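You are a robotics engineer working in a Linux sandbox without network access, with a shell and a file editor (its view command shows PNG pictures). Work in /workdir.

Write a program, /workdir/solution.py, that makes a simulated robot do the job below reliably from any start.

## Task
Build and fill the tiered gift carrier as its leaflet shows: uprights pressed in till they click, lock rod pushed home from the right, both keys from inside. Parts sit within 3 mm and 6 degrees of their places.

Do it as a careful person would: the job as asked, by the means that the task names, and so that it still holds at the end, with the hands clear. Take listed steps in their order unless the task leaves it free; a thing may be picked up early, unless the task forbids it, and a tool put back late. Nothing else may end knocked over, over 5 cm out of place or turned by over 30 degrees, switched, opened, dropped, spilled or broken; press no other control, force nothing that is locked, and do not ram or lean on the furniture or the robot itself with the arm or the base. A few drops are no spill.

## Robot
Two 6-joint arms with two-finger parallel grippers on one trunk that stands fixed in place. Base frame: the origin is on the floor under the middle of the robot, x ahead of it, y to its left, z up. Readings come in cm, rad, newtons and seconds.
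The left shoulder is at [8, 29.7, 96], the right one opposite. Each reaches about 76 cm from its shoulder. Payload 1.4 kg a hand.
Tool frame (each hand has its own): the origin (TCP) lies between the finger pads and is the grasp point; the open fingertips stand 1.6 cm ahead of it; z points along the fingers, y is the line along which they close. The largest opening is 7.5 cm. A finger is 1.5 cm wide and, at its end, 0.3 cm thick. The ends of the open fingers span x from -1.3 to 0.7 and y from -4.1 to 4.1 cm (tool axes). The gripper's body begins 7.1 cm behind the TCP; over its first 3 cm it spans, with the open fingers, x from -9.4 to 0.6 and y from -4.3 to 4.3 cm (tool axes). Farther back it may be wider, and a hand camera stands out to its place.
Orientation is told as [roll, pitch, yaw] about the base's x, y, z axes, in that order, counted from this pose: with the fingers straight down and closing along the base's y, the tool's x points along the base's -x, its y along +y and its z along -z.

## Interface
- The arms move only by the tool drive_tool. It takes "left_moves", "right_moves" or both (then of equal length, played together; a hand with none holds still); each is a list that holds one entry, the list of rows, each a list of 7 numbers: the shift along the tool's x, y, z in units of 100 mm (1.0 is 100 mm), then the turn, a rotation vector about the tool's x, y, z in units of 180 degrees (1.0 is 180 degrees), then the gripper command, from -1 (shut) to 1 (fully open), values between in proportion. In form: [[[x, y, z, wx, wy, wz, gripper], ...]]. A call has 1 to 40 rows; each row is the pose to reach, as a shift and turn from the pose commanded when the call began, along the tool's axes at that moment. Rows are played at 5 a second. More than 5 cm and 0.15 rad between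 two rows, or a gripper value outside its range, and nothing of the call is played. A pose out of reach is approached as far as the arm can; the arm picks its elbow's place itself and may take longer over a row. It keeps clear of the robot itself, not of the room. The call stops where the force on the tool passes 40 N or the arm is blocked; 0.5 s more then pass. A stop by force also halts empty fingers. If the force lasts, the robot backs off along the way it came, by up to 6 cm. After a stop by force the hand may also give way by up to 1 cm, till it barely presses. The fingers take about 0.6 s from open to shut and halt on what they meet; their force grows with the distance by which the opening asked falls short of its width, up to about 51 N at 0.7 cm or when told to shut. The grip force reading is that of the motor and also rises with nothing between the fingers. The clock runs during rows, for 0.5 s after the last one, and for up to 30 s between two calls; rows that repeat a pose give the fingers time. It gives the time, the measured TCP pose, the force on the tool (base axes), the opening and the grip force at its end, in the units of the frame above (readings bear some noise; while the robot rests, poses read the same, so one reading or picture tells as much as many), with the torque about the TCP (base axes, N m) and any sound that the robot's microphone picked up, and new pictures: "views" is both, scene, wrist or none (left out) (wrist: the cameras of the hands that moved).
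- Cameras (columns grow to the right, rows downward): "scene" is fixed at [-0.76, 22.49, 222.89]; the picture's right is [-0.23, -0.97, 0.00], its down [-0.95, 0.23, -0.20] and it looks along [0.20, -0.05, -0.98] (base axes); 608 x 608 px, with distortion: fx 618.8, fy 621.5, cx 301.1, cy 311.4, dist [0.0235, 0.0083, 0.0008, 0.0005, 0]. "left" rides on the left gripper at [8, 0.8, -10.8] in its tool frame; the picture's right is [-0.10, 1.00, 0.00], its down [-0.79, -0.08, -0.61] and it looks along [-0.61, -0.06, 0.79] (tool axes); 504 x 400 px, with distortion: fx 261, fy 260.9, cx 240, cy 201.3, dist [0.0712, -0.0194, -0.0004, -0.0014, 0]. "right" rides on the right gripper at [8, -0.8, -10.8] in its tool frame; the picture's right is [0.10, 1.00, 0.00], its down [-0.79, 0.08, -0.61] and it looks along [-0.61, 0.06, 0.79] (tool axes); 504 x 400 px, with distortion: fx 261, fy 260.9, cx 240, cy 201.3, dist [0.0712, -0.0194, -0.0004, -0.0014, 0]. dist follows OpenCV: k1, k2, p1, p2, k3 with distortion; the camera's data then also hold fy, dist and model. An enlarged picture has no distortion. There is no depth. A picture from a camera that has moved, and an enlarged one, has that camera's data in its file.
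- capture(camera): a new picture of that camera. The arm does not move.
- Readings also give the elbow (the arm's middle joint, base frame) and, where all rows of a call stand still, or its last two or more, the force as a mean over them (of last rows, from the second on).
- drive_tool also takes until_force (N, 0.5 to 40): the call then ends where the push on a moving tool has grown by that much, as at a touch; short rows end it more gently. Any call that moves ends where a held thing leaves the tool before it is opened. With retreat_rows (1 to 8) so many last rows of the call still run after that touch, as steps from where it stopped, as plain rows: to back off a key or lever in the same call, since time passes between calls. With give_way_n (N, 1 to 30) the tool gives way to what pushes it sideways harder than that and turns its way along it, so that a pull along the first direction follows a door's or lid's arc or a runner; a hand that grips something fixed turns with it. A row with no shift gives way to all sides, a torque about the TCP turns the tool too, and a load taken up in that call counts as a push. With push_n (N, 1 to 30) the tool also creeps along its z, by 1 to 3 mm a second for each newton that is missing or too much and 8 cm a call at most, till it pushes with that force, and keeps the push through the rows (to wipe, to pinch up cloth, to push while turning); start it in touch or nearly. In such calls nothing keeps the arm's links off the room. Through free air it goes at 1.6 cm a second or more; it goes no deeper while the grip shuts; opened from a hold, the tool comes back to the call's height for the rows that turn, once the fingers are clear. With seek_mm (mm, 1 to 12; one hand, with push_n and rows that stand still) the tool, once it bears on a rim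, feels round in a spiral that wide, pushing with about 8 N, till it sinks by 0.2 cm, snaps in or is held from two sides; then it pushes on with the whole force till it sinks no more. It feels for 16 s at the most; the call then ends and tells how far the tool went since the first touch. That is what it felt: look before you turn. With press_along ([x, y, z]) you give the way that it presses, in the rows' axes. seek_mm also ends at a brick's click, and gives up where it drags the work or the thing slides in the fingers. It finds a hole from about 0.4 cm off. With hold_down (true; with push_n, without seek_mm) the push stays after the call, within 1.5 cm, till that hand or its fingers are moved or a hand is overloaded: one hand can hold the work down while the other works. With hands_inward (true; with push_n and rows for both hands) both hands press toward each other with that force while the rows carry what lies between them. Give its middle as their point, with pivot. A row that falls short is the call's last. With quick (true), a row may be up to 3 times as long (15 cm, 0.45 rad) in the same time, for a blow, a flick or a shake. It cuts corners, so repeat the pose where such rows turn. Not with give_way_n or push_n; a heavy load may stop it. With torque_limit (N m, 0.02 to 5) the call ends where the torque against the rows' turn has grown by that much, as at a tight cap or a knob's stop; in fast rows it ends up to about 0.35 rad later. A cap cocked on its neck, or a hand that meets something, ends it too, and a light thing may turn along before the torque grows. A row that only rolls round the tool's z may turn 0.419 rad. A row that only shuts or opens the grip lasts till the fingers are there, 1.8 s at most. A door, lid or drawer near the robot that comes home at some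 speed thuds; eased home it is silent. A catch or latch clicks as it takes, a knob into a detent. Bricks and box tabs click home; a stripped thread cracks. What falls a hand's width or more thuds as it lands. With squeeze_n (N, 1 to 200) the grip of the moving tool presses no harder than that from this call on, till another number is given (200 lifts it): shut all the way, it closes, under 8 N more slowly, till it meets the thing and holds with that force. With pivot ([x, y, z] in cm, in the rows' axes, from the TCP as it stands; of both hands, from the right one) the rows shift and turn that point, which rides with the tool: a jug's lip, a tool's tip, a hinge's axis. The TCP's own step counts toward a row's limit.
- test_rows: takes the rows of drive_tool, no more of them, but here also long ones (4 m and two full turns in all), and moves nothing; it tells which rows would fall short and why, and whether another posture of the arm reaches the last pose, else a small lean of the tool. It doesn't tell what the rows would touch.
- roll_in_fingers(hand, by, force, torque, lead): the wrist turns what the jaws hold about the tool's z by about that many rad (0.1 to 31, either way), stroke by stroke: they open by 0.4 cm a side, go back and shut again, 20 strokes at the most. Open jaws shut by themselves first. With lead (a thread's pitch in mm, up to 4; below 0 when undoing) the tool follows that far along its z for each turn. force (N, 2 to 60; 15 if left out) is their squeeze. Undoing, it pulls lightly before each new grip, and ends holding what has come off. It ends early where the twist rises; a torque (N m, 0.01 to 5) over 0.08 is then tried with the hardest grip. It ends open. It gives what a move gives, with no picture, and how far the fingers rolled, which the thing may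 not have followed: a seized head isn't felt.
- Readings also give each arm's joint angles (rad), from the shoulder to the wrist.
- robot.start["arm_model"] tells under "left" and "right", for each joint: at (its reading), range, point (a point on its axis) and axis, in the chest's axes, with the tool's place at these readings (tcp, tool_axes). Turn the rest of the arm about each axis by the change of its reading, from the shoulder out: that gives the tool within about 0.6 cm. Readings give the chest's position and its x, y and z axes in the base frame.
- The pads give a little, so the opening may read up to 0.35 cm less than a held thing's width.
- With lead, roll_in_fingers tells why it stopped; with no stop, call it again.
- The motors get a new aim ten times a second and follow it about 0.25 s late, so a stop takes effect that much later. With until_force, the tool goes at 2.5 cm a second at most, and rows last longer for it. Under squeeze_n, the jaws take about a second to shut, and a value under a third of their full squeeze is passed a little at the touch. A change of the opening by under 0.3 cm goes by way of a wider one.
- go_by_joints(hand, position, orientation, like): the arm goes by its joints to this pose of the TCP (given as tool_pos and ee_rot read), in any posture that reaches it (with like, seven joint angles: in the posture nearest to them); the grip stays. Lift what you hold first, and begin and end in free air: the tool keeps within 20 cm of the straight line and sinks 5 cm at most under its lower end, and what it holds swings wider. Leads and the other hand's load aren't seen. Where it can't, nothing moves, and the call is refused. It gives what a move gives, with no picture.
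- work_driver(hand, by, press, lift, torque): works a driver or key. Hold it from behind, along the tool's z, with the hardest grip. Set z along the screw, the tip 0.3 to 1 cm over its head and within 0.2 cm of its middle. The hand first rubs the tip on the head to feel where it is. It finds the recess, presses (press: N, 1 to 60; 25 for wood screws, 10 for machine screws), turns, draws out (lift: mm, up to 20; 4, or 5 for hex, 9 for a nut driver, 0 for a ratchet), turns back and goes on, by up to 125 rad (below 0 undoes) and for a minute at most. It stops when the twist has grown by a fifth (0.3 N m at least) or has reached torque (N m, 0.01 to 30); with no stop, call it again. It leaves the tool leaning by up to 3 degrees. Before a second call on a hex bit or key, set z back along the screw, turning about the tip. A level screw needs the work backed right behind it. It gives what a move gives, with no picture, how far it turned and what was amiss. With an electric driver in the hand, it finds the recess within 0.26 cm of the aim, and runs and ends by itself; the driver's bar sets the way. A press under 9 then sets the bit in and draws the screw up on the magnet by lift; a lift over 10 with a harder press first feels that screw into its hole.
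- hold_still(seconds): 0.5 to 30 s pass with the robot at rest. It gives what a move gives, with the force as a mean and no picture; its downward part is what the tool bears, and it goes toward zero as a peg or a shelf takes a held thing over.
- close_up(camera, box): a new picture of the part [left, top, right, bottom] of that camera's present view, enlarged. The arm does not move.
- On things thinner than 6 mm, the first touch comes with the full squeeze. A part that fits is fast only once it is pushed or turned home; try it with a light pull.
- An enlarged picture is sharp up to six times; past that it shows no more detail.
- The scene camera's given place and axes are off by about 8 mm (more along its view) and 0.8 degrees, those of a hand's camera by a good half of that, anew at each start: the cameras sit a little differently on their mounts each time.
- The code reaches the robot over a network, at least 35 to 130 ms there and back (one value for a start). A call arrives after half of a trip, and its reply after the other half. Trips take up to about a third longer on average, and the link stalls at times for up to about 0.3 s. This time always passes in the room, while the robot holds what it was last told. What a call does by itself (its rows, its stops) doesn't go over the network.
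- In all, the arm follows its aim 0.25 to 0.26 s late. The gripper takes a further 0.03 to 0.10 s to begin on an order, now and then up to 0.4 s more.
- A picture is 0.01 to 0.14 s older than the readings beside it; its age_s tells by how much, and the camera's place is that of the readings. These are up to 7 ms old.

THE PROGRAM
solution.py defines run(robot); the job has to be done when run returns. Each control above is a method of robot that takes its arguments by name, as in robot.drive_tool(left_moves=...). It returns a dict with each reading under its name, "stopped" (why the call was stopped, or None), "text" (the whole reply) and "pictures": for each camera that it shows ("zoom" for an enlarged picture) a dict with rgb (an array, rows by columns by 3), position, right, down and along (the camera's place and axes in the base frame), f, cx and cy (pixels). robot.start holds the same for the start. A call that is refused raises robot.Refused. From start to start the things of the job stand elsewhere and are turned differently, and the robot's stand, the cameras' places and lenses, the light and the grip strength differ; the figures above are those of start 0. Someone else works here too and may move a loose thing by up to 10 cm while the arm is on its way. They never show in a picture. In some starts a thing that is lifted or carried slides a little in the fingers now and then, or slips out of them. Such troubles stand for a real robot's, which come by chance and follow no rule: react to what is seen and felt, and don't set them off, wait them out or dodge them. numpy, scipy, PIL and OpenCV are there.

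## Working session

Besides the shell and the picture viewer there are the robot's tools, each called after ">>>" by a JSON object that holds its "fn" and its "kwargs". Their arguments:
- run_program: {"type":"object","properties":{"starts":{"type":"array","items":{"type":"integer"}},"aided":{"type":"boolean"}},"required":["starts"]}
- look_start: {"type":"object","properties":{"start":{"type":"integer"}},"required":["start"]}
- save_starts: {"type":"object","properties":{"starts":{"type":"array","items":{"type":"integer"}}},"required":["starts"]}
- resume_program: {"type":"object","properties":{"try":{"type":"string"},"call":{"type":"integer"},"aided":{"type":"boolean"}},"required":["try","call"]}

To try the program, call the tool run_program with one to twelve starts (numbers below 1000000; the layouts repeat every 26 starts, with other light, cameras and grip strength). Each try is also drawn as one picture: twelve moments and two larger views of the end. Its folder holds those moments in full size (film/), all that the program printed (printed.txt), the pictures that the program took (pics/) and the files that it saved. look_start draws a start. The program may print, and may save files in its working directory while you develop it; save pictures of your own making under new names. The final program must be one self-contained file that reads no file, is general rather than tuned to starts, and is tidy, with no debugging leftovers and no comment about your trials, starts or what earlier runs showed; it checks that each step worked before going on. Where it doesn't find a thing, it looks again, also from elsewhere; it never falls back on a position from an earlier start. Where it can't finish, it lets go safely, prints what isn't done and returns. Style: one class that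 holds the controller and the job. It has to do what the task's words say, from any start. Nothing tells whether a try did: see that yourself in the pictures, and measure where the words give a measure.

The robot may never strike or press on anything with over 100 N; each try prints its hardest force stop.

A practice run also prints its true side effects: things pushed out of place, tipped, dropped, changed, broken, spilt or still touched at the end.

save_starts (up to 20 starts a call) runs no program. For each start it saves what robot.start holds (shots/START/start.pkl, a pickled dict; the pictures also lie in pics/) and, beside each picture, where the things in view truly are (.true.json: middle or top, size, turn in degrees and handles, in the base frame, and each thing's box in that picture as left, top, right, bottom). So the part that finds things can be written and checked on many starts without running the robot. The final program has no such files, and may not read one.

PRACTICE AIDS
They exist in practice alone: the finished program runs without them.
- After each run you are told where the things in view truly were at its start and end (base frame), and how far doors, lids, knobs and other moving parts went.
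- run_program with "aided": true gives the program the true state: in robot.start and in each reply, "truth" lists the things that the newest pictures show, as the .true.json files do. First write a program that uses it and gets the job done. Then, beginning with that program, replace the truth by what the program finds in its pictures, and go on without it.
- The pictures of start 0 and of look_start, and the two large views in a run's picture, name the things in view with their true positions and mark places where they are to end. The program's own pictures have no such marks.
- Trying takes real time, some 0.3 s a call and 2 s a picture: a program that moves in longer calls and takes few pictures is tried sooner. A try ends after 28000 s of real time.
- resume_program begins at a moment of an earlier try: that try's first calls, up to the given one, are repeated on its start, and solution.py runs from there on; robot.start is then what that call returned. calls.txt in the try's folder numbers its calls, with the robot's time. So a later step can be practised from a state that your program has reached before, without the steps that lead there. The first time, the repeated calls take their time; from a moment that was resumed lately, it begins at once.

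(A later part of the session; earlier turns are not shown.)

```bash
cd /workdir && cat src/d_fit* src/e_arm* src/e_find*
```

```text
# ---------------------------------------------------------------- fitting shapes to pictures

BINS = 8


def camera_frame(picture):
    axes = np.array([picture['right'], picture['down'], picture['along']], float).T
    return pose(picture['position'], Rotation.from_matrix(axes).as_matrix())


def lens_of(picture):
    return Record(f=picture['f'], centre=np.array([picture['cx'], picture['cy']]),
                  size=np.array(np.shape(picture['rgb'])[1::-1]))


def make_view(picture, frame):
    """A picture with its camera and its colour gradients."""
    rgb = np.asarray(picture['rgb'])
    tone = cv2.GaussianBlur(np.log(rgb.astype(np.float32) + 25), (0, 0), 0.9)
    return Record(rgb=rgb, tone=tone, frame=frame, maps={}, **vars(lens_of(picture)),
                  slopes=[cv2.Sobel(tone, cv2.CV_32F, dx, 1 - dx, scale=1 / 8) for dx in (1, 0)])


def project(view, points):
    local = apply(inverse(view.frame), points)
    return view.f * local[..., :2] / np.maximum(local[..., 2:], 0.5) + view.centre, local[..., 2]


def in_picture(view, points, margin=3):
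    pixels, depth = project(view, points)
    return (depth > 3) & (pixels > margin).all(-1) & (pixels < view.size - 1 - margin).all(-1)


def pixel_rates(view, points):
    """How the points' pixels move (n, 2, 6) under a twist."""
    local = apply(inverse(view.frame), points)
    axes = view.frame[:3, :3].T
    shift = view.f / local[:, 2, None, None] * (axes[:2] - (local[:, :2] / local[:, 2:])[..., None] * axes[2])
    return np.concatenate([shift, np.cross(points[:, None], shift)], axis=2)


def hidden(eye, points, bodies):
    """Which points lie behind one of the bodies (shape, pose), seen from the eye; its own housing aside."""
    result = np.zeros(len(points), bool)
    for shape, frame in bodies:
        back = inverse(frame)
        start = apply(back, eye)
        rays = apply(back, points) - start
        reach = np.clip(rays @ (shape.middle - start) / (rays * rays).sum(1), 0, 1)
        near = np.flatnonzero(np.linalg.norm(start + reach[:, None] * rays - shape.middle, axis=1) < shape.radius)
        for planes in shape.solids if len(near) else ():
            heights = planes[:, :3] @ start + planes[:, 3] + 0.02
            if heights.max() > 2.5:
                rates = rays[near] @ planes[:, :3].T + 1e-9
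                cuts = -heights / rates
                enters, leaves = np.where(rates < 0, cuts, 0).max(1), np.where(rates > 0, cuts, 1).min(1)
                result[near] |= np.maximum(enters, 0) < np.minimum(leaves, 1)
    return result


def visible_edges(view, bodies, others, margin=3):
    """Samples of the bodies' edges that the view shows, each weighted by its length in the picture."""
    eye, found = view.frame[:3, 3], []
    for number, (shape, frame) in enumerate(bodies):
        sight = apply(inverse(frame), eye) - shape.points
        sight /= np.linalg.norm(sight, axis=1)[:, None]
        first, second = ((normal * sight).sum(1) for normal in shape.normals)
        shown = np.where(shape.sharp, np.maximum(first, second) > 0.12, first * second < 0)
        shown &= np.abs((shape.steps * sight).sum(1)) < 0.985 * np.linalg.norm(shape.steps, axis=1)
        found.append(np.c_[apply(frame, shape.points[shown]), shape.steps[shown] @ frame[:3, :3].T,
                           np.full(shown.sum(), number)])
    found = np.vstack(found)
    found = found[in_picture(view, found[:, :3], margin)]
    found = found[~hidden(eye, found[:, :3], list(bodies) + list(others))]
    rates = pixel_rates(view, found[:, :3])
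    along = (rates[..., :3] @ found[:, 3:6, None])[..., 0]
    lengths = np.linalg.norm(along, axis=1)
    return Record(points=found[:, :3], pixels=project(view, found[:, :3])[0], rates=rates, owner=found[:, 6].astype(int),
                  normals=along[:, ::-1] * (-1, 1) / lengths[:, None], weight=np.minimum(lengths / 4, 1))


def edge_maps(view, blur):
    """Per direction, how much edge lies within about `blur` pixels of each place."""
    if 'sharp' not in view.maps:
        gx, gy = view.slopes
        xx, xy, yy = (cv2.GaussianBlur(cv2.transform(a * b, np.ones((1, 3), np.float32)), (0, 0), 0.8)
                      for a, b in ((gx, gx), (gx, gy), (gy, gy)))
        view.maps['sharp'] = []
        for angle in np.arange(BINS) * math.pi / BINS:
            c, s = math.cos(angle), math.sin(angle)
            across = np.sqrt(np.maximum(c * c * xx + 2 * c * s * xy + s * s * yy, 0))
            along = np.sqrt(np.maximum(xx + yy - across * across, 0))
            excess = np.maximum(across - 2 * along, 0) ** 2
            view.maps['sharp'].append(excess / (excess + 0.04 ** 2))
    if blur not in view.maps:
        step = max(1, blur // 2)
        maps = []
        for sharp in view.maps['sharp']:
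            small = cv2.resize(sharp, None, fx=1 / step, fy=1 / step, interpolation=cv2.INTER_AREA)
            near, around = (cv2.GaussianBlur(small, (0, 0), size / step) for size in (blur, 2 * blur + 3))
            maps.append(np.pad((near - 0.7 * around) * math.hypot(1, blur / 1.5), 1))
        view.maps[blur] = np.array(maps), step
    return view.maps[blur]


def edge_steps(view, edges, reach):
    """For each sample, the distance along its normal to the likeliest edge, and that edge's strength."""
    offsets = np.arange(-math.ceil(2 * reach) - 1, math.ceil(2 * reach) + 1.1, 0.5)
    normals, sums = edges.normals[:, None], 0
    for side in (-2, 0, 2):
        spots = edges.pixels[:, None] + offsets[:, None] * normals + side * normals[..., ::-1] * (1, -1)
        sums = sums + sum(cv2.remap(slope, spots.astype(np.float32), None, cv2.INTER_CUBIC) * normals[..., k, None]
                          for k, slope in enumerate(view.slopes))
    strength = np.linalg.norm(sums, axis=2) / 3
    before, here, after = strength[:, :-2], strength[:, 1:-1], strength[:, 2:]
    worth = ((here > before) & (here >= after)) * here / (here + 0.1) * np.exp(-0.5 * (offsets[1:-1] / reach) ** 2)
    rows, best = np.arange(len(worth)), worth.argmax(1)
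    before, here, after = before[rows, best], here[rows, best], after[rows, best]
    steps = offsets[1:-1][best] + 0.25 * (after - before) / np.maximum(2 * here - before - after, 1e-9)
    return steps, here ** 2 / (here ** 2 + 0.025 ** 2) * (worth.max(1) > 0)


def search(view, bodies, twists, others):
    """Likely values of the freedoms, best first, from a swarm that settles on ever sharper edge maps."""
    random = np.random.default_rng(0)
    edges = visible_edges(view, bodies, others, -20)
    keep = np.argsort(random.random(len(edges.owner)) / edges.weight)[:300]
    if len(keep) < 8:
        return []
    rates = edges.rates[keep] @ twists[edges.owner[keep]]
    gains, axes = np.linalg.svd(rates.reshape(2 * len(keep), -1) / math.sqrt(len(keep)), full_matrices=False)[1:]
    count = min(7, (gains > 0.8).sum())
    if not count:
        return []
    gains, axes = gains[:count], axes[:count]
    rates, pixels = (rates @ axes.T).astype(np.float32), edges.pixels[keep].astype(np.float32)
    bins = np.round(np.arctan2(*edges.normals[keep].T[::-1]) / math.pi * BINS).astype(np.int32) % BINS

    def leaders(swarm, blur, number, gap):
        maps, step = edge_maps(view, blur)
        columns, rows = (np.clip((pixels[:, k] + 0.5 + swarm.astype(np.float32) @ rates[:, k].T) / step + 1,
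                                 0, maps.shape[2 - k] - 1).astype(np.int32) for k in (0, 1))
        scores = maps.ravel()[(bins * maps.shape[1] + rows) * maps.shape[2] + columns].mean(1)
        order = swarm[np.argsort(0.003 * (swarm ** 2).sum(1) - scores)[:600]]
        free, chosen = np.ones(len(order), bool), []
        while free.any() and len(chosen) < number:
            chosen.append(free.argmax())
            free &= np.linalg.norm((order - order[chosen[-1]]) * gains, axis=1) > gap
        return order[chosen]

    size = int(np.clip(150 * np.prod(np.maximum(gains / 2, 1)), 300, 1500))
    swarm = random.normal(size=(3 * size, count)) * 1.2
    for blur in [blur for blur in (16, 8, 4, 2) if blur <= max(2, gains[0] / 3)] + [1]:
        for spread in (1.2, 0.6):
            best = leaders(swarm, blur, 40, 0.7 * blur)
            noise = random.normal(size=(size, count)) * np.minimum(spread * blur / gains, 0.6) / math.sqrt(count / 3)
            parents = random.integers(len(best), size=size) * random.integers(1, 3, size) // 2
            swarm = np.vstack([best, best[parents] + noise])
    return list(leaders(swarm, 1, 3, 3.0) @ axes)


def settle(view, posed, twists, others, values, heeded):
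    """Draw the bodies' edges onto those of the picture, starting from these values of the freedoms."""
    for reach in (3.0, 2.0, 1.5, 1.5):
        edges = visible_edges(view, posed(values), others)
        if len(edges.owner) < 8:
            return None
        rows = (edges.normals[:, None] @ edges.rates @ twists[edges.owner])[:, 0]
        steps, trust = edge_steps(view, edges, reach)
        amounts = np.bincount(edges.owner, edges.weight, len(twists))
        share = trust * edges.weight * (heeded / (1 + amounts / 60))[edges.owner]
        change = np.zeros(len(values))
        for _ in range(4):
            weights = share / (1 + ((steps - rows @ change) / (0.6 * reach)) ** 2) ** 2
            information = rows.T @ (rows * weights[:, None]) + np.eye(len(values))
            change = np.linalg.solve(information, rows.T @ (weights * steps) - values)
        values = values + change
    support = np.bincount(edges.owner, edges.weight * trust * (np.abs(steps - rows @ change) < 1.5), len(twists))
    return Record(values=values, spread=np.linalg.inv(information), amounts=amounts,
                  matches=support / np.maximum(amounts, 5),
                  merit=support.sum() / (amounts.sum() + 10) - 0.003 * values @ values / len(twists))


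def fit(view, posed, twists, others=(), least=0.0):
    """The values of the freedoms (each of unit variance) that lay the bodies' edges best on the view; or None.

    posed(values) gives the bodies (shape, pose), and twists (body, 6, freedom) how they move with the values.
    Bodies that match less than `least` have no say.
    """
    rest = np.zeros(twists.shape[2])
    results = [settle(view, posed, twists, others, values, 1.0) for values in search(view, posed(rest), twists, others) + [rest]]
    best = max((result for result in results if result), key=lambda result: result.merit, default=None)
    if best and best.matches.min() < least:
        return settle(view, posed, twists, others, best.values, best.matches >= least)
    return best


def fit_alone(view, shape, frame, twists, others=()):
    """The pose of one body that fits the view best, and how well it does."""
    result = fit(view, lambda values: [(shape, screw(twists @ values) @ frame)], twists[None], others)
    if result is None:
        return frame, 0.0
    return screw(twists @ result.values) @ frame, result.matches[0]


# ---------------------------------------------------------------- the arm's geometry

JOINTS = [0, 1, 3, 4, 5, 6]
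STIFFNESS = np.array([80, 80, 80, 11, 11, 11]) * 100.0
SQUARE = np.array([0, 0, 1, 1, 1, 0]) * math.pi / 2


def chain(arm, angles):
    """The tool's pose, the joints' axes and points on them."""
    motion, axes, points = np.eye(4), [], []
    for axis, point, change in zip(arm.axes, arm.points, angles - arm.at):
        axes.append(motion[:3, :3] @ axis)
        points.append(apply(motion, point))
        swing = turn(axis * change)
        motion = motion @ pose(point - swing @ point, swing)
    return motion @ arm.tool, np.array(axes), np.array(points)


def make_arm(model, chest):
    """The arm's model, restated for the square posture: upper arm up, forearm ahead, fingers down."""
    arm = Record(at=np.array(model['at'])[JOINTS], axes=np.array([unit(model['axis'][k]) for k in JOINTS]),
                 points=apply(chest, np.array(model['point'])[JOINTS]),
                 tool=chest @ pose(model['tcp'], Rotation.from_matrix(np.array(model['tool_axes']).T).as_matrix()))
    tool, axes, points = chain(arm, SQUARE)
    wrist = np.array([points[5, 0], points[5, 1], points[4, 2]])
    return Record(at=SQUARE, axes=axes, points=points, tool=tool, wrist=wrist, range=np.array(model['range'])[JOINTS],
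                  wrist_in_tool=apply(inverse(tool), wrist))


def joint_angles(arm, tools):
    """The joint angles for tool poses (..., 4, 4), elbow up; not a number where a pose is too far."""
    foot, shoulder, elbow, knuckle = arm.points[:4]
    wrist = tools[..., :3, :3] @ arm.wrist_in_tool + tools[..., :3, 3] - foot
    heading = np.arctan2(wrist[..., 1], wrist[..., 0])
    rows = tools[..., :3, :3] @ DOWN
    cos, sin = np.cos(heading)[..., None], np.sin(heading)[..., None]
    out, across = cos * rows[..., 0, :] + sin * rows[..., 1, :], cos * rows[..., 1, :] - sin * rows[..., 0, :]
    pitch, roll = np.arctan2(out[..., 2], rows[..., 2, 2]), -np.arcsin(np.clip(across[..., 2], -1, 1))
    spin = np.arctan2(across[..., 0], across[..., 1])
    drop = knuckle[2] - arm.wrist[2]
    ahead = np.hypot(wrist[..., 0], wrist[..., 1]) + drop * np.sin(pitch) - (shoulder[0] - foot[0])
    above = wrist[..., 2] + drop * np.cos(pitch) - (shoulder[2] - foot[2])
    upper, fore = np.linalg.norm(elbow - shoulder), np.linalg.norm(knuckle - elbow)
    cosine = (ahead ** 2 + above ** 2 - upper ** 2 - fore ** 2) / (2 * upper * fore)
    bend = np.arccos(np.where(np.abs(cosine) < 1, cosine, np.nan))
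    lean = np.arctan2(ahead, above) - np.arctan2(fore * np.sin(bend), upper + fore * cosine)
    bend = bend - math.atan2(knuckle[0] - elbow[0], knuckle[2] - elbow[2])
    signs = np.sign(arm.axes[range(6), (2, 1, 1, 1, 0, 2)])
    return SQUARE + signs * np.stack([heading, lean, bend, pitch - lean - bend, roll, spin], axis=-1)


def joint_room(arm, tools):
    """How far the postures for the tool poses are from a joint limit, a stretched elbow or a locked wrist."""
    angles = joint_angles(arm, tools)
    room = np.minimum(angles - arm.range[:, 0], arm.range[:, 1] - angles).min(-1)
    room = np.minimum(room, np.minimum((angles[..., 2] - 0.4) / 2, 1.25 - np.abs(angles[..., 4] - SQUARE[4])))
    return np.nan_to_num(room, nan=-1.0)


def error_twists(arm, angles):
    """How the true tool differs from its reading (6, 24), for errors of one standard deviation each.

    They are: the joints' zero points, their sag under weight, the arm's mounting, and what remains at the tool.
    """
    tool, axes, points = chain(arm, angles)
    joints = np.c_[np.cross(points, axes), axes].T * DEG
    levers = (np.cross(apply(tool, (-4, 0, -9)) - points, -Z) * axes).sum(1)
    return np.c_[joints * (1.0, 1.0, 1.0, 1.8, 1.8, 2.2), joints * levers * (0, 0.015, 0.02, 0.06, 0.06, 0.06),
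                 freedom(pose(arm.points[0]), 0.12, 0.12), freedom(tool, 0.09, 0.18)]


def bends(arm, angles, point, force):
    """How far the joints' commands must lead them to press with a force (N) at a point."""
    _, axes, points = chain(arm, angles)
    return (np.cross(point - points, force) * axes).sum(1) / STIFFNESS


def tool_reading(reply, name):
    rotation = Rotation.from_euler('xyz', reply[name + '_ee_rot']).as_matrix() @ DOWN
    return pose(reply[name + '_tool_pos'], rotation), np.array(reply[name + '_joint angles'])[JOINTS]


# ---------------------------------------------------------------- finding things by their colour and outline

COLOURS = dict(table=(0, 0, 0), shadow=(0, 0, -0.6), black=(0, 0, -1.5), white=(0.08, -0.08, 0.43),
               wood=(0.31, -0.12, -0.7), red=(0.9, -0.13, -0.63), gold=(0.23, -0.65, -0.2), orange=(0.38, -1.2, -0.2),
               blue=(-0.23, 0.25, -0.35), green=(-0.28, -0.39, -0.3))
CELL = 0.3
GRID = np.stack(np.meshgrid(np.arange(12, 80, CELL), np.arange(-75, 75, CELL)), axis=-1)


def from_above(view, image, height):
    """An image of the view, laid out over the level plane at that height; and which cells it covers."""
    points = np.dstack([GRID, np.full(GRID.shape[:2], height)])
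    pixels = project(view, points)[0].astype(np.float32)
    return cv2.remap(image, pixels, None, cv2.INTER_LINEAR), in_picture(view, points)


def colour_map(view, height):
    """For each pixel the number of the nearest colour, taken relative to the colour of the table."""
    tone = np.log(cv2.GaussianBlur(view.rgb, (0, 0), 0.7).astype(np.float32) + 8)
    colour = np.dstack([tone[..., 0] - tone[..., 1], tone[..., 2] - tone[..., 1], tone.mean(2)])
    plan, covered = from_above(view, colour, height)
    grey = plan[covered & (GRID[..., 0] > 25) & (GRID[..., 0] < 62)]
    grey = grey[(np.abs(grey[:, :2]).max(1) < 0.25) & (grey[:, 2] > 4.0)]
    colour -= np.median(grey, axis=0) if len(grey) > 100 else (-0.04, -0.02, 4.9)
    return np.argmin([(((colour - np.float32(entry)) * np.float32((1, 1, 0.4))) ** 2).sum(2)
                      for entry in COLOURS.values()], axis=0)


def without(view, colours, bodies):
    """The colour map with these bodies painted over in the table's colour."""
    colours = colours.astype(np.uint8)
    for shape, frame in bodies:
        pixels, depth = project(view, apply(frame, shape.hull))
        if depth.min() > 3:
            cv2.fillConvexPoly(colours, cv2.convexHull(pixels.round().astype(np.int32)), 0)
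    return colours


def stencils(shape, frame, sight):
    """Filters that take the mean over the shape's outline, as seen along the sight line, and over a band around it."""
    size, fine = 2 * math.ceil((shape.radius + 4) / CELL) + 1, CELL / 3
    inside = np.zeros((3 * size, 3 * size), np.uint8)
    for piece in shape.pieces:
        points = apply(frame, piece)
        cells = (points[:, :2] - points[:, 2:] * sight[:2] / sight[2]) / fine + 3 * size // 2
        cv2.fillConvexPoly(inside, cv2.convexHull(cells.round().astype(np.int32)), 1)
    away = cv2.distanceTransform(1 - inside, cv2.DIST_L2, 3) * fine
    return [cv2.resize(np.float32(9 * area / area.sum()), (size, size), interpolation=cv2.INTER_AREA)
            for area in (inside, (away > 0.5) & (away < 1.7))]


def sightings(view, colours, kind, rest, names, height, others):
    """Where the view shows a part of this kind, in these colours, resting so at this height: (quality, pose)."""
    extent = np.ptp(apply(rest, kind.shape.hull), axis=0)
    wanted = np.isin(colours, [list(COLOURS).index(name) for name in names])
    layers, covered = from_above(view, np.float32(np.dstack([wanted, colours > 1])), height + extent[2] / 2)
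    if layers[..., 0].sum() * CELL ** 2 < 0.08 * extent[0] * extent[1]:
        return []
    left, top, width, depth = cv2.boundingRect((layers[..., 0] > 0.3).astype(np.uint8))
    window = np.s_[max(top - 9, 0):top + depth + 9, max(left - 9, 0):left + width + 9]
    sight = np.r_[GRID[layers[..., 0] > 0.3].mean(0), height] - view.frame[:3, 3]
    yaws = np.arange(0, math.pi if kind.even else 2 * math.pi, np.clip(0.6 * extent[:2].min() / extent.max(), 0.05, 0.25))
    scores = []
    for yaw in yaws:
        inside, around = stencils(kind.shape, flat(0, 0, -extent[2] / 2, yaw) @ rest, sight)
        scores.append(cv2.filter2D(layers[window][..., 0], -1, inside) - 1.5 * cv2.filter2D(layers[window][..., 1], -1, around))
    best, headings, found = np.max(scores, axis=0) * covered[window], yaws[np.argmax(scores, axis=0)], []
    while best.max() > 0.25 and len(found) < 4:
        cell = np.unravel_index(best.argmax(), best.shape)
        spot, tries = GRID[window][cell], []
        for swing in ([0] if kind.even else [0, math.pi]) + ([-0.4, 0.4] if extent.max() < 4 else []):
            frame = flat(*spot, height, headings[cell] + swing)
            twists = freedom(frame, (0.5, 0.5, 0.2), (0.3, 0.3, 5 if extent.max() > 6 else 10))
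            tries.append(fit_alone(view, kind.shape, frame @ rest, twists, others))
        frame, match = max(tries, key=lambda entry: entry[1])
        shown = in_picture(view, apply(frame, kind.shape.hull)).mean()
        found.append((match * (0.5 + 0.5 * shown) * min(1, 0.6 + 0.6 * best[cell]), frame))
        best[np.linalg.norm(GRID[window] - spot, axis=2) < max(2.5, 0.45 * extent[:2].max())] = 0
    return found
```

```bash
cd /workdir && cat src/f_class* src/g_motion* src/h_vision*
```

```text
# ---------------------------------------------------------------- the leaflet

def leaflet():
    """The steps in their order. Places are in the base's frame: x to the right, y away from the robot, z up.

    A part comes in along its path of offsets from the place; it is lined up afresh at each of them.
    """
    def step(name, kind, place, path, colours=None):
        return Record(name=name, kind=kind, place=place, path=[np.array(offset, float) for offset in path], colours=colours)

    def lowered(*heights):
        return [Z * height for height in heights]

    sides = (('left', -1), ('right', 1))
    steps = [step(f'{name} upright', 'upright', flat(8.7 * side, 0, 1.8), lowered(3.0, 1.55)) for name, side in sides]
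    steps.append(step('round-welled tray', 'round', flat(0, 0, 1.8), lowered(19.0, 17.4, 1.0)))
    for depth, y in (('back', 1), ('front', -1)):
        steps += [step(f'{depth} {name} tin', 'tin', flat(3.6 * side, 2.6 * y, 2.8), lowered(5.0, 1.1),
                       ['blue' if side == y else 'green']) for name, side in sides]
    steps.append(step('slotted tray', 'slotted', flat(0, 0, 5.7), lowered(15.1, 13.5, 1.0)))
    for name, x, colours in (('left', -4.6, ['white']), ('right', 4.6, ['white']), ('middle', 0, ['orange', 'gold'])):
        steps.append(step(f'{name} tea finger', 'finger', flat(x, 0, 6.7), lowered(5.0, 1.1), colours))
    steps.append(step('lid', 'lid', flat(0, 0, 9.6), lowered(11.2, 9.6, 1.0)))
    steps.append(step('lock rod', 'rod', flat(9.15, 0, 11.9), [X * 21.2, X * 19.9, X * 12.0, X * 2.5]))
    steps.append(step('handle bar', 'bar', flat(0, 0, 16.52), lowered(4.6, 3.2)))
    steps += [step(f'{name} key', 'key', flat(8.1 * side, 0, 17.72, math.pi * (side < 0)),
                   [(-2.6 * side, 0, 1.6), (-2.4 * side, 0, 0.06)]) for name, side in sides]
    return steps


class Setback(Exception):
    """Something did not go as planned."""


class CarrierBuilder:
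    """Keeps one joint estimate of the arms' errors, the cameras and the parts, and builds the carrier with it."""

    def __init__(self, robot):
        self.robot, start = robot, robot.start
        self.random = np.random.default_rng(0)
        self.kinds, self.steps = all_kinds(), leaflet()
        self.jaws, self.palm = (jaw_shape(-1), jaw_shape(1)), palm_shape()
        self.links = [block((-4, -4.5, -4), (4, 4.5, 30.5)), block((-5, -4, -4), (3.5, 4, 29)), wrist_shape()]
        self.trunk = block((-30, -38, 0), (13, 38, 125), 0), np.eye(4)
        self.state, self.doubt = np.zeros(0), np.zeros((0, 0))
        self.table = self.add_node(None, flat(0, 0, 74))
        self.loosen(self.table, self.table.local, (0, 0, 0.3), 0)
        self.scene = self.add_camera('scene', None, camera_frame(start['pictures']['scene']), (0.8, 0.8, 1.5), 0.8)
        self.hands = [self.add_hand(name, side) for name, side in (('left', 1), ('right', -1))]
        self.parts = [self.add_part('base', ['wood'])] + [self.add_part(step.kind, step.colours) for step in self.steps]
        self.base, self.limit, self.front = self.parts[0], None, 40.0
        self.note(start)

    # ------------------------------------------------------------ the estimate

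    def allot(self, count, variance=0.0):
        start = len(self.state)
        self.state, self.doubt = np.pad(self.state, (0, count)), np.pad(self.doubt, (0, count))
        self.doubt[start:, start:] = variance * np.eye(count)
        return slice(start, start + count)

    def add_node(self, parent, local, **details):
        return Record(parent=parent, local=local, slot=self.allot(6), arm=None, **details)

    def add_camera(self, name, parent, frame, shifts, turns):
        local = frame if parent is None else inverse(parent.reading) @ frame
        camera = self.add_node(parent, local, name=name, lens=lens_of(self.robot.start['pictures'][name]))
        self.loosen(camera, frame, shifts, turns)
        return camera

    def add_hand(self, name, side):
        start = self.robot.start
        arm = make_arm(start['arm_model'][name], pose(start['chest position']))
        reading, angles = tool_reading(start, name)
        hand = Record(name=name, side=side, arm=arm, parent=None, slot=self.allot(24, 1.0), reading=reading, angles=angles,
                      aim=reading, errors=error_twists(arm, angles), asked=7.5, load=None)
        hand.camera = self.add_camera(name, hand, camera_frame(start['pictures'][name]), (0.3, 0.3, 0.7), 0.35)
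        return hand

    def add_part(self, name, colours):
        kind = self.kinds[name]
        return self.add_node(self.table, np.eye(4), name=name, kind=kind, shape=kind.shape, colours=colours or kind.colours,
                             known=False)

    def pose_of(self, node, state=None):
        state = self.state if state is None else state
        if node.arm:
            return screw(node.errors @ state[node.slot]) @ node.reading
        local = node.local @ screw(state[node.slot])
        return self.pose_of(node.parent, state) @ local if node.parent else local

    def rates_of(self, node):
        """The twist of a node for each entry of the state."""
        rates = self.rates_of(node.parent) if node.parent else np.zeros((6, len(self.state)))
        rates[:, node.slot] = node.errors if node.arm else carried(self.pose_of(node))
        return rates

    def loosen(self, node, frame, shifts, turns):
        """Grow the doubt about a node by shifts (cm) along and turns (degrees) about the axes of a frame."""
        twists = carried(inverse(self.pose_of(node))) @ freedom(frame, shifts, turns)
        self.doubt[node.slot, node.slot] += twists @ twists.T

    def attach(self, part, parent, frame, shifts, turns, axes=None):
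        """Start afresh with a part that is at about this pose and moves with the parent."""
        part.parent, part.local, part.known = parent, inverse(self.pose_of(parent)) @ frame, True
        self.state[part.slot] = self.doubt[part.slot] = self.doubt[:, part.slot] = 0
        self.loosen(part, pose(apply(frame, part.shape.middle)) if axes is None else axes, shifts, turns)

    def note(self, reply):
        """Take in the readings. The part of a tool's error that no model explains is renewed as the arm moves."""
        for hand in self.hands:
            reading, angles = tool_reading(reply, hand.name)
            keep = math.exp(-max(0.0, np.linalg.norm(angles - hand.angles) - 0.002) / 0.6)
            rest = slice(hand.slot.stop - 6, hand.slot.stop)
            self.state[rest] *= keep
            self.doubt[rest] *= keep
            self.doubt[:, rest] *= keep
            self.doubt[rest, rest] += (1 - keep ** 2) * np.eye(6)
            hand.reading, hand.angles, hand.errors = reading, angles, error_twists(hand.arm, angles)
            hand.opening = reply[hand.name + '_opening']

    def reading_for(self, hand, tool):
        """What the arm reads when its tool truly has this pose."""
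        reading = inverse(self.pose_of(hand) @ inverse(hand.reading)) @ tool
        for _ in range(2):
            angles = joint_angles(hand.arm, reading)
            if np.isfinite(angles).all():
                reading = screw(-error_twists(hand.arm, angles) @ self.state[hand.slot]) @ tool
        return reading

    def height(self):
        return self.pose_of(self.table)[2, 3]

    def bodies(self, parts):
        return [(part.shape, self.pose_of(part)) for part in parts if part.known]

    def gripper(self, tool, opening):
        jaws = [(jaw, tool @ pose(side * Y * opening / 2)) for jaw, side in zip(self.jaws, (-1, 1))]
        return jaws + [(self.palm, tool)]

    def arm_bodies(self, hand, angles):
        """Blocks around the upper arm, the forearm and the wrist."""
        tool, axes, points = chain(hand.arm, angles)
        wrist = apply(tool, hand.arm.wrist_in_tool)
        frames = []
        for start, end in ((points[1], points[2]), (points[2], points[3]), (wrist, points[3])):
            ahead = unit(end - start)
            frames.append(pose(start, np.array([np.cross(axes[1], ahead), axes[1], ahead]).T))
        return list(zip(self.links, frames))

    def posture(self, hand):
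        """The joint angles as they truly are."""
        angles = joint_angles(hand.arm, self.pose_of(hand))
        return angles if np.isfinite(angles).all() else hand.angles

    def robot_bodies(self, hand):
        return self.gripper(self.pose_of(hand), hand.opening) + self.arm_bodies(hand, self.posture(hand))

    def other(self, hand):
        return self.hands[hand is self.hands[0]]

    # ------------------------------------------------------------ moving

    def play(self, hand, aims, opening=None, **options):
        """Lead the hand's command through these poses; False if that was stopped."""
        hand.asked = hand.asked if opening is None else opening
        grip = float(np.clip(2 * hand.asked / 7.5 - 1, -1, 1))
        for start in range(0, len(aims), 20):
            moves = [inverse(hand.aim) @ aim for aim in aims[start:start + 20]]
            rows = [[*(move[:3, 3] / 10).tolist(), *(turn_of(move) / math.pi).tolist(), grip] for move in moves]
            self.reply = self.robot.drive_tool(**{hand.name + '_moves': [rows]}, **options)
            self.note(self.reply)
            if self.reply['stopped']:
                hand.aim = hand.reading
                return False
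            hand.aim = hand.aim @ pose(moves[-1][:3, 3], turn(turn_of(moves[-1])))
            if 'leant on' in self.reply['text']:
                return False
        return True

    def aim_at(self, hand, aim, step=2.0, **options):
        distance, angle = apart(hand.aim, aim)
        count = max(1, math.ceil(max(distance / step, angle / 0.1)))
        return self.play(hand, [blend(hand.aim, aim, (k + 1) / count) for k in range(count)], **options)

    def glide(self, hand, tool, step=2.0, **options):
        """Go straight to a true pose of the tool; the command keeps its present lead over the reading."""
        return self.aim_at(hand, self.reading_for(hand, tool) @ inverse(hand.reading) @ hand.aim, step, **options)

    def set_jaws(self, hand, opening, **options):
        return self.play(hand, [hand.aim], opening, **options)

    def close_in(self, hand, tool, tolerance, point=(0, 0, 0), way=None, tries=4):
        """Correct till a point that rides with the tool is where this pose has it; along the way it matters less."""
        for attempt in range(tries + 1):
            error = apply(tool, point) - apply(self.pose_of(hand), point)
            if way is not None:
                error -= 0.7 * way * (error @ way)
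            if np.linalg.norm(error) < tolerance and apart(tool, self.pose_of(hand))[1] < 0.12 * tolerance:
                return True
            if attempt == tries or apart(hand.aim, hand.reading)[0] > 2.5 or not self.glide(hand, tool):
                return False

    def obstacles(self, hand, leave=None):
        parts = [part for part in self.parts if part is not leave and part is not hand.load]
        return self.bodies(parts) + self.robot_bodies(self.other(hand)) + [self.trunk]

    def free_gaps(self, points):
        """How far points are above the table and short of the stands behind the parts."""
        gaps = points[:, 2] - self.height()
        return gaps if self.limit is None else np.minimum(gaps, self.limit[3] - points @ self.limit[:3])

    def path_gaps(self, hand, path, obstacles):
        """The clearance of the hand, its wrist and its load at each posture of a path."""
        held = [(hand.load.shape, inverse(self.pose_of(hand)) @ self.pose_of(hand.load))] if hand.load else []
        skin = skins(self.gripper(np.eye(4), max(hand.opening, hand.asked)) + held)
        points = np.array([np.vstack([apply(chain(hand.arm, angles)[0], skin), skins(self.arm_bodies(hand, angles)[2:])])
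                           for angles in path])
        crowd = points.reshape(-1, 3)
        return np.minimum(gap_to(crowd, obstacles), self.free_gaps(crowd)).reshape(len(path), -1).min(1)

    def route(self, hand, goal):
        """Postures from here to the goal that keep clear of everything: straight, or by way of raised ones."""
        start, obstacles = self.posture(hand), self.obstacles(hand)
        ends = np.minimum(self.path_gaps(hand, [start, goal], obstacles), 1.8) - 0.25
        weights, candidates = np.array([50, 45, 35, 25, 20, 12]), [[start, goal]]
        for count in range(240):
            spread = 0.08 + 0.3 * count / 240
            shares = ([self.random.random()], sorted(self.random.random(2) * 0.3 + (0, 0.7)))[count % 2]
            vias = [start + (goal - start) * share + spread * (self.random.normal(size=6) * 0.7 - (0, 1.2, 0.2, -0.8, 0, 0))
                    for share in shares]
            if joint_room(hand.arm, np.array([chain(hand.arm, via)[0] for via in vias])).min() > 0.03:
                candidates.append([start, *vias, goal])
        for stops in sorted(candidates, key=lambda stops: np.linalg.norm(np.diff(stops, axis=0) * weights, axis=1).sum()):
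            lengths = np.r_[0, np.cumsum(np.linalg.norm(np.diff(stops, axis=0) * weights, axis=1) + 1e-6)]

            def along(marks):
                return np.array([np.interp(marks, lengths, joint) for joint in np.transpose(stops)]).T

            def clear(spacing):
                marks = np.linspace(0, lengths[-1], 2 + math.ceil(lengths[-1] / spacing))
                needed = np.minimum(np.minimum(ends[0] + 0.12 * marks, ends[1] + 0.12 * marks[::-1]), 1.8)
                return (self.path_gaps(hand, along(marks), obstacles) >= needed).all()

            if clear(9.0) and clear(2.0):
                shares = np.linspace(0, 1, 3 + math.ceil(lengths[-1] / 2.4))[1:]
                return along(lengths[-1] * (shares - 0.6 * np.sin(2 * math.pi * shares) / (2 * math.pi)))
        return None

    def travel(self, hand, tool, opening=None):
        """Take the tool through free air to a true pose."""
        if opening is not None and abs(opening - hand.asked) > 0.2:
            self.set_jaws(hand, opening)
        reading = self.reading_for(hand, tool)
        path = self.route(hand, joint_angles(hand.arm, tool)) if joint_room(hand.arm, np.array([tool, reading])).min() > 0 else None
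        if path is None:
            return False
        leads = np.linspace(np.nan_to_num(joint_angles(hand.arm, hand.aim) - self.posture(hand)),
                            joint_angles(hand.arm, reading) - path[-1], len(path))
        aims, last = [], hand.aim
        for aim in (chain(hand.arm, angles)[0] for angles in path + leads):
            distance, angle = apart(last, aim)
            count = math.ceil(max(distance / 4.8, angle / 0.145, 0.1))
            aims += [blend(last, aim, (k + 1) / count) for k in range(count)]
            last = aim
        return self.play(hand, aims)

    def park(self, hand):
        tool = flat(4, 55 * hand.side, 100, 90 * DEG * hand.side) @ pose(rotation=DOWN)
        return apart(self.pose_of(hand), tool)[0] < 4 or self.travel(hand, tool)

    # ------------------------------------------------------------ looking

    def picture(self, camera, points=None):
        """A new picture, enlarged so that it just holds the points."""
        size = camera.lens.size
        half, middle = size / 2, size / 2
        if points is not None:
            pixels, depths = project(Record(frame=self.pose_of(camera), **vars(camera.lens)), points)
            pixels, finest = np.clip(pixels, 0, size), 0.028 * camera.lens.f / max(depths.mean(), 1.0)
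            half = min(max((np.ptp(pixels, axis=0) / size).max() + 0.04, 1 / 6, finest), 1) * size / 2
            middle = np.clip((pixels.min(0) + pixels.max(0)) / 2, half, size - half)
        reply = self.robot.close_up(camera=camera.name, box=np.r_[middle - half, middle + half].round().astype(int).tolist())
        view = make_view(reply['pictures']['zoom'], self.pose_of(camera))
        view.camera = camera
        return view

    def screens(self, leave=()):
        """All that can hide something: both arms and the parts."""
        parts = [part for part in self.parts if not any(part is other for other in leave)]
        return self.bodies(parts) + [body for hand in self.hands for body in self.robot_bodies(hand)]

    def see(self, view, nodes, least=0.55, others=None):
        """Fit the nodes' shapes to the view together and learn from those that match. Each is told its match."""
        view.frame = self.pose_of(view.camera)
        owners = visible_edges(view, self.bodies(nodes), self.screens(nodes) if others is None else others, -10)
        amounts = np.bincount(owners.owner, owners.weight, len(nodes))
        for node in nodes:
            node.match, node.amount = 0.0, 0.0
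        nodes = [node for node, amount in zip(nodes, amounts) if amount > 6]
        if not nodes:
            return
        rates = np.array([self.rates_of(node) for node in nodes]) - self.rates_of(view.camera)
        sizes, axes = np.linalg.eigh(self.doubt)
        root = axes * np.sqrt(np.maximum(sizes, 0))
        sizes, axes = np.linalg.svd(np.vstack(rates) @ root, full_matrices=False)[1:]
        basis = root @ axes[sizes > 1e-5].T

        def posed(values):
            state = self.state + basis @ values
            back = view.frame @ inverse(self.pose_of(view.camera, state))
            return [(node.shape, back @ self.pose_of(node, state)) for node in nodes]

        result = fit(view, posed, rates @ basis, self.screens(nodes) if others is None else others, least)
        if result:
            self.state = self.state + basis @ result.values
            self.doubt = self.doubt - basis @ (np.eye(len(result.values)) - result.spread) @ basis.T
            view.frame = self.pose_of(view.camera)
            for node, match, amount in zip(nodes, result.matches, result.amounts):
                node.match, node.amount = match, amount

    def look(self, camera, points=None):
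        view = self.picture(camera, points)
        self.see(view, [part for part in self.parts if part.known])
        return view

    def sight_jaws(self, hand):
        """Learn how a camera sits on its hand from the open jaws."""
        tool = self.pose_of(hand)
        view = self.picture(hand.camera, apply(tool, corners((-2, -4.6, -2), (0.7, 4.6, 2.5))))
        jaws = [self.add_node(hand, inverse(tool) @ frame, shape=shape, known=True)
                for shape, frame in self.gripper(tool, hand.opening)[:2]]
        for jaw in jaws:
            self.loosen(jaw, tool, 0.04, 0.15)
        self.see(view, jaws, 0.5, [])

    def taken(self, shape, frame):
        """Whether a known part already stands there."""
        middle = apply(frame, shape.middle)
        return any(gap_to(middle[None], [(block(other.hull.min(0), other.hull.max(0), 0), place)])[0] < 0.4
                   for other, place in self.bodies(self.parts))

    def find(self, views):
        """Search the views for the parts that aren't known, the large ones first."""
        for names in (('base', 'round', 'slotted', 'lid', 'bar', 'upright'), ('rod', 'finger', 'tin'), ('key',)):
            sorts = {(part.name, *part.colours): part for part in self.parts if not part.known and part.name in names}
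            found = []
            for view in views if sorts else ():
                view.frame = self.pose_of(view.camera)
                colours = without(view, colour_map(view, self.height()), self.bodies(self.parts))
                for sort, part in sorts.items():
                    found += [(quality, sort, view, inverse(view.frame) @ frame) for quality, frame in
                              sightings(view, colours, part.kind, part.kind.rest, part.colours, self.height(), self.screens())]
            for quality, sort, view, local in sorted(found, key=lambda entry: -entry[0]):
                part = next((part for part in self.parts if not part.known and (part.name, *part.colours) == sort), None)
                frame = self.pose_of(view.camera) @ local
                if part and quality > 0.55 and not self.taken(part.shape, frame):
                    self.lay(part, frame, 0.5, 4)
                    self.see(view, [part])
                    part.known = part.match > 0.55

    def lay(self, part, frame, shift, swing):
        """Take a part as lying on the table at about this pose."""
        spot = frame @ inverse(part.kind.rest)
        frame = flat(*spot[:2, 3], self.height(), yaw_of(spot)) @ part.kind.rest
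        self.attach(part, self.table, frame, (shift, shift, 0.015), (0.1, 0.1, swing))
```

```bash
cd /workdir && cat src/i_plan* src/j_job*
```

```text
    # ------------------------------------------------------------ planning how to hold a part

    def make_leg(self, part, grips, frames, offsets, costs, spare, back, leans=(0,)):
        """Each grip with the part at each of the frames: the tool poses on the way there, and what each hand makes of them."""
        tools = np.array(frames)[None] @ np.array([grip.tool for grip in grips])[:, None]
        widths = np.array([[grip.width] for grip in grips])
        costs = np.hstack([costs + np.zeros(tools.shape[:2]) + ((widths + 1.5) * lean) ** 2 * 6 for lean in leans])
        tools = np.hstack([leaned(tools, widths, lean) for lean in leans])
        tools = np.stack([pose(offset) @ tools for offset in [0 * Z, *offsets]] + [tools @ pose(-Z * back)], axis=2)
        room = np.array([joint_room(hand.arm, tools).min(-1) for hand in self.hands])
        cost = np.where((room > 0.07) & (costs < 7), 0.06 / np.maximum(room - 0.04, 0.01), np.inf) + costs
        return Record(part=part, grips=grips, frames=list(frames) * len(leans), tools=tools, cost=cost, spare=spare,
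                      checked=np.zeros(cost.shape, bool),
                      obstacles=self.bodies(other for other in self.parts if other is not part) + [self.trunk])

    def check(self, leg, index):
        """Add what the clearances of one way to hold the part cost."""
        hand, grip, least = self.hands[index[0]], leg.grips[index[1]], 9.0
        tools, own = leg.tools[index[1:]], [(leg.part.shape, leg.frames[index[2]])]
        for number, tool in enumerate(tools):
            movers = self.gripper(tool, grip.width + 2 * leg.spare)
            least = min(least, gap_between(movers, leg.obstacles), gap_between(movers, own) + 0.3 if number == 0 else 9)
            if least < 0.15:
                break
            body, arm = skins(movers), skins(self.arm_bodies(hand, joint_angles(hand.arm, tool))[1:])
            body = body[np.linalg.norm(body - tool[:3, 3], axis=1) > 4.5]
            least = min(least, self.free_gaps(body).min() - 0.3, gap_to(arm, leg.obstacles[:-1]).min() - 0.5)
        leg.checked[index] = True
        leg.cost[index] += 2.0 * max(0.0, 0.7 - least) ** 2 / least if least >= 0.15 else np.inf

    def cheapest(self, part, pick, place, stage=None):
        """The cheapest way from the pick to the place, by way of a second grip at the stage if there is one."""
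        grips = np.array([grip.cost for grip in part.kind.grips])
        for _ in range(1500):
            first, second = pick.cost.min(-1) + grips, place.cost.min(-1) + grips
            if stage is None:
                totals = first + place.cost.min(-1)
                taking = giving = np.unravel_index(totals.argmin(), totals.shape)
                uses = []
            else:
                halves = [(half[..., None] + stage.cost).reshape(-1, len(stage.frames)) for half in (first, second)]
                totals = halves[0].min(0) + halves[1].min(0)
                taking, giving = (np.unravel_index(half[:, totals.argmin()].argmin(), first.shape) for half in halves)
                uses = [(stage, (*taking, totals.argmin())), (stage, (*giving, totals.argmin()))]
            if not np.isfinite(totals.min()):
                break
            uses = [(pick, (*taking, pick.cost[taking].argmin())), *uses, (place, (*giving, place.cost[giving].argmin()))]
            waiting = [(leg, index) for leg, index in (uses[0], uses[-1], *uses[1:-1]) if not leg.checked[index]]
            if not waiting:
                (_, start), (leg, end) = uses[:2]
                return Record(part=part, cost=totals.min(), hand=self.hands[taking[0]], grip=part.kind.grips[taking[1]],
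                              pick=pick.tools[start[1:]][0], goal=leg.frames[end[2]], staged=stage is not None, uses=uses)
            self.check(*waiting[0])
        return None

    def places(self, part, step):
        """The poses, in the base's frame, in which the part may be let go, and their costs."""
        places = [(step.place @ twin, 0.0) for twin in part.kind.twins]
        if part.name == 'key':
            places = [(step.place @ pose(-X * short), short ** 2) for short in (0.9, 1.3)]
        if part.name in ('finger', 'tin') and step.place[0, 3]:
            for lean in (7 * DEG, 12 * DEG):
                tipped = pose(Z * part.shape.hull[:, 0].max() * math.sin(lean), turn(-Y * lean * np.sign(step.place[0, 3])))
                places += [(step.place @ tipped @ twin, 40 * lean ** 2) for twin in part.kind.twins]
        return places

    def stages(self, part):
        """Free spots on the table, near the robot, where the part could be set down for another grip."""
        others, spots = self.bodies(other for other in self.parts if other is not part), []
        for x, y, yaw in self.random.uniform((self.front, -42, 0), (50, 42, 2 * math.pi), (1500, 3)):
            frame = flat(x, y, self.height(), yaw) @ part.kind.rest
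            points = apply(frame, part.shape.skin)
            if len(spots) < 150 and points[:, 0].min() > self.front + 1 and gap_to(points, others).min() > 1.5:
                spots.append(frame)
        return spots

    def plan(self, part, step):
        """How to take a part to its place, or to a spot from which another grip can."""
        base = self.pose_of(self.base)
        frames, costs = zip(*self.places(part, step))
        path = [offset + step.place[:3, 3] - frames[0][:3, 3] for offset in step.path]
        offsets = [base[:3, :3] @ offset for offset in path]
        offsets += [offsets[0] * share for share in (0.25, 0.5, 0.75) if np.linalg.norm(offsets[0]) > 8]
        kind, lying = part.kind, [self.pose_of(part) @ twin for twin in part.kind.twins[:None if part.kind.even else 1]]
        pick = self.make_leg(part, kind.grips, lying, [Z * 2.5], 0.0, 0.5, 5.0, kind.leans)
        place = self.make_leg(part, kind.grips, [base @ frame for frame in frames], offsets, np.array(costs), 0.3, 0.0)
        plans = [self.cheapest(part, pick, place)]
        if plans[0] is None or plans[0].cost > 6:
            spots = self.stages(part)
            if spots:
                plans.append(self.cheapest(part, pick, place, self.make_leg(part, kind.grips, spots, [Z * 2.5], 1.5, 0.5, 5.0)))
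        best = min((plan for plan in plans if plan), key=lambda plan: plan.cost, default=None)
        if best:
            best.path = [shifted(inverse(base) @ best.goal, offset) for offset in path + [0 * Z]]
        return best

    def fence(self):
        """The stands rise just behind the parts as they were laid out: keep the hands short of there."""
        rows = [self.pose_of(part) @ inverse(part.kind.rest) for part in self.parts if part.known and part.shape.radius > 8]
        yaw = np.median([(yaw_of(row) + math.pi / 4) % (math.pi / 2) - math.pi / 4 for row in rows])
        away = turn(Z * yaw / 2) @ X
        points = skins(self.bodies(self.parts))
        self.limit, self.front = np.r_[away, (points @ away).max() + 4.0], points[:, 0].min()

    def face_base(self):
        """Let the base's y point away from the robot."""
        frame = self.pose_of(self.base)
        if frame[0, 1] < 0:
            self.lay(self.base, frame @ flat(0, 0, 0, math.pi), 0.2, 1)

    def loose(self, step):
        return [part for part in self.parts if part.name == step.kind and part.parent is self.table
                and step.colours in (None, part.colours)]

    # ------------------------------------------------------------ keeping track of the parts

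    def lost(self):
        return [part for part in self.parts if not part.known]

    def overview(self):
        for hand in self.hands:
            self.park(hand)
        views = [self.picture(self.scene, ring((45, y, self.height()), Z, 30)) for y in (-42, 0, 42)]
        self.find(views)
        for view in views:
            self.see(view, [part for part in self.parts if part.known])

    def scan(self, hand, x, y):
        """Look down on the table from high above this spot."""
        spot = flat(x, y, self.height() + 22, math.atan2(y - 30 * hand.side, x) / 2)
        tools = np.array([spot @ pose(rotation=turn(-Y * tilt * DEG) @ DOWN) for tilt in range(0, 41, 10)])
        if self.travel(hand, tools[np.minimum(joint_room(hand.arm, tools), 0.1).argmax()], 7.5):
            self.find([self.look(hand.camera)])

    def survey(self):
        for hand in self.hands:
            self.sight_jaws(hand)
        self.overview()
        self.fence()
        for hand in self.hands[::-1]:
            self.park(self.other(hand))
            for y in (30, 5):
                self.scan(hand, 38, y * hand.side)
        self.face_base()
        self.fence()

    # ------------------------------------------------------------ taking and letting go

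    def go(self, hand, tool, opening=None):
        if not self.travel(hand, tool, opening):
            raise Setback('the way is not free')

    def take(self, plan):
        part, hand, grip = plan.part, plan.hand, plan.grip
        hold = inverse(self.pose_of(part)) @ plan.pick
        self.park(self.other(hand))
        self.go(hand, plan.pick @ pose(-5 * Z), min(7.5, grip.width + 1.0))
        self.loosen(part, pose(apply(self.pose_of(part), part.shape.middle)), (0.3, 0.3, 0), (0, 0, 3))
        for back in (2.0, 0.0):
            self.look(hand.camera, self.around(part))
            if part.match < 0.55:
                part.known = False
                raise Setback(f'the {part.name} is not where it was')
            self.glide(hand, self.pose_of(part) @ hold @ pose(-back * Z), 1.0)
        self.close_in(hand, self.pose_of(part) @ hold, 0.12, TIP * Z)
        self.set_jaws(hand, 0.0, squeeze_n=part.kind.squeeze)
        tool = self.pose_of(hand)
        self.attach(part, hand, tool @ inverse(grip.tool), (0.15, 0.06, 0.15), (1.5, 3, 1.5), tool)
        hand.load, hand.width = part, grip.width
        self.glide(hand, shifted(tool, 3 * Z), 1.0)
        self.check_grip(hand)
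        self.look(hand.camera, self.around(part))

    def around(self, part, margin=3.0):
        return apply(self.pose_of(part), corners(part.shape.hull.min(0) - margin, part.shape.hull.max(0) + margin))

    def check_grip(self, hand):
        if abs(hand.opening - hand.width + 0.15) > 0.45:
            raise Setback(f'the {hand.load.name} is not held')

    def withdraw(self, hand, distance=4.0):
        """Take the hand off the work along the freest of a few straight ways."""
        tool, obstacles = self.pose_of(hand), self.obstacles(hand)

        def worth(way):
            tools = np.array([shifted(tool, way * distance * share) for share in (0.12, 0.25, 0.5, 0.75, 1)])
            gaps = [gap_between(self.gripper(other, hand.opening), obstacles) for other in tools]
            return min(gaps) + 0.05 * sum(gaps) - (joint_room(hand.arm, tools).min() < 0.02)

        self.glide(hand, shifted(tool, distance * max((-tool[:3, 2], Z, unit(Z - tool[:3, 2])), key=worth)), 1.0)

    def let_go(self, hand, parent, frame):
        part = hand.load
        self.set_jaws(hand, hand.width + 0.7)
        hand.load = None
        self.attach(part, parent, frame, 0.15, 1.5)
        self.withdraw(hand)

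    def set_down(self, hand, frame):
        """Lay the load on the table."""
        part = hand.load
        self.go(hand, self.tool_for(hand, shifted(frame, 2.5 * Z)))
        self.check_grip(hand)
        self.look(hand.camera)
        self.advance(hand, self.tool_for(hand, shifted(frame, -0.1 * Z)), -Z)
        self.let_go(hand, self.table, frame)
        self.lay(part, frame, 0.3, 3)
        self.look(hand.camera, self.around(part))

    # ------------------------------------------------------------ fitting a part

    def tool_for(self, hand, frame):
        """The pose of the tool at which its load has this one."""
        return frame @ inverse(self.pose_of(hand.load)) @ self.pose_of(hand)

    def advance(self, hand, tool, way, point=(0, 0, 0), slack=0.15, press=1.0, patience=14):
        """Go on to a pose in moves that keep a point on its line, and tell how much of the way is left.

        The command leads by `press` at the most. Where the hand is held back, it slides about under that light push.
        """
        def way_left():
            return (apply(tool, point) - apply(self.pose_of(hand), point)) @ way

        start = left = least = way_left()
        aside = np.linalg.svd(way[None])[2][1:]
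        lead, stalls = 0.0, 0
        while left > slack and stalls < patience:
            stride = min(left, 3.0, 0.35 + start - left) if lead < 0.4 else min(left, 0.35, press - lead)
            offset = 0.04 * stalls * (stalls > 2) * np.array([math.cos(1.9 * stalls), math.sin(1.9 * stalls)]) @ aside
            if not self.glide(hand, shifted(tool, offset - way * (left - stride)), 0.8):
                return way_left()
            gain, left = left - way_left(), way_left()
            lead = max(0.0, lead + stride - gain) * (0.6 if gain > 0.25 else 1)
            stalls, least = (0, left) if left < least - 0.2 else (stalls + 1, least)
        if lead > 0.5:
            self.aim_at(hand, shifted(hand.aim, -way * (lead - 0.3)))
        return left

    def nose(self, hand, place, way):
        """The corners of the load that go first, in the tool's frame."""
        hull = hand.load.shape.hull
        depths = hull @ (place[:3, :3].T @ way)
        return apply(inverse(self.pose_of(hand)) @ self.pose_of(hand.load), hull[depths > depths.max() - 0.6])

    def line_up(self, hand, place, way, tolerance):
        """Bring the load to a pose in the base's frame, looking and correcting in turn."""
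        heading = self.pose_of(self.base)[:3, :3] @ way
        for _ in range(3):
            nose = self.nose(hand, place, way)
            tool = self.tool_for(hand, self.pose_of(self.base) @ place)
            self.close_in(hand, tool, tolerance, nose.mean(0), heading)
            spot = apply(self.pose_of(hand), nose)
            focus = corners(spot.min(0) - 5, spot.max(0) + 5)
            self.look(hand.camera, focus)
            self.look(self.scene, focus)
            change = apply(self.tool_for(hand, self.pose_of(self.base) @ place), nose) - apply(tool, nose)
            if np.linalg.norm(change, axis=1).max() < 1.5 * tolerance:
                return

    def snap_in(self, hand, point, most=30):
        """Press down at a point that rides with the tool, ever harder, till it clicks; then ease off."""
        start, free, clicked = hand.reading, hand.aim, False
        for _ in range(most // 3):
            upright = pose(apply(hand.reading, point)) @ pose(rotation=start[:3, :3]) @ pose(-point)
            lead = joint_angles(hand.arm, hand.aim) + bends(hand.arm, hand.angles, apply(hand.reading, point), -3 * Z)
            lead += 0.5 * (joint_angles(hand.arm, upright) - joint_angles(hand.arm, hand.reading))
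            if not self.aim_at(hand, chain(hand.arm, lead)[0], 0.6):
                break
            clicked = any(sound in str(self.reply.get('heard')) for sound in ('snap', 'click'))
            if clicked:
                break
        self.aim_at(hand, hand.reading @ inverse(start) @ shifted(free, 0.4 * Z), 1.0)
        return clicked

    def shaken(self, hand):
        """After a touch, the base may have moved on the table and the load in the jaws."""
        self.loosen(self.base, self.pose_of(self.base), (0.15, 0.15, 0), (0, 0, 0.7))
        if hand.load:
            self.loosen(hand.load, self.pose_of(hand), (0.1, 0.02, 0.1), (0.3, 2, 0.3))

    def seat(self, step, frame):
        """Of the poses in which a part is in its place, the one nearest to this (in the base's frame)."""
        return min((step.place @ twin for twin in self.kinds[step.kind].twins), key=lambda place: apart(place, frame)[1])

    def insert(self, plan, step):
        hand, part, path = plan.hand, plan.part, plan.path
        self.go(hand, self.tool_for(hand, self.pose_of(self.base) @ path[0]))
        self.check_grip(hand)
        self.shaken(hand)
        way = unit(path[-1][:3, 3] - path[-2][:3, 3])
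        self.line_up(hand, path[0], way, 0.4)
        for gate, goal in zip(path[1:], path[2:]):
            for attempt in range(4):
                self.line_up(hand, gate, way, 0.15)
                base = self.pose_of(self.base)
                point, slack = self.nose(hand, goal, way).mean(0), 0.45 if step.kind == 'upright' else 0.15
                home = self.advance(hand, self.tool_for(hand, base @ goal), base[:3, :3] @ way, point, slack) < 2 * slack
                if home and step.kind == 'upright':
                    home = self.snap_in(hand, point)
                self.shaken(hand)
                if home:
                    break
            else:
                raise Setback(f'the {step.name} does not go in')
        seat = path[-1] if step.kind == 'key' else self.seat(step, path[-1])
        self.let_go(hand, self.base, self.pose_of(self.base) @ seat)
        self.look(hand.camera, self.around(part))
        self.look(self.scene, self.around(part))

    def do(self, step):
        for _ in range(3):
            plans = [plan for plan in (self.plan(part, step) for part in self.loose(step)) if plan]
            if not plans:
                raise Setback(f'no way to hold the {step.name}')
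            plan = min(plans, key=lambda plan: plan.cost)
            self.take(plan)
            if not plan.staged:
                return self.insert(plan, step)
            self.set_down(plan.hand, plan.goal)

    def build(self):
        self.survey()
        for step in self.steps:
            self.do(step)


def run(robot):
    CarrierBuilder(robot).build()
```

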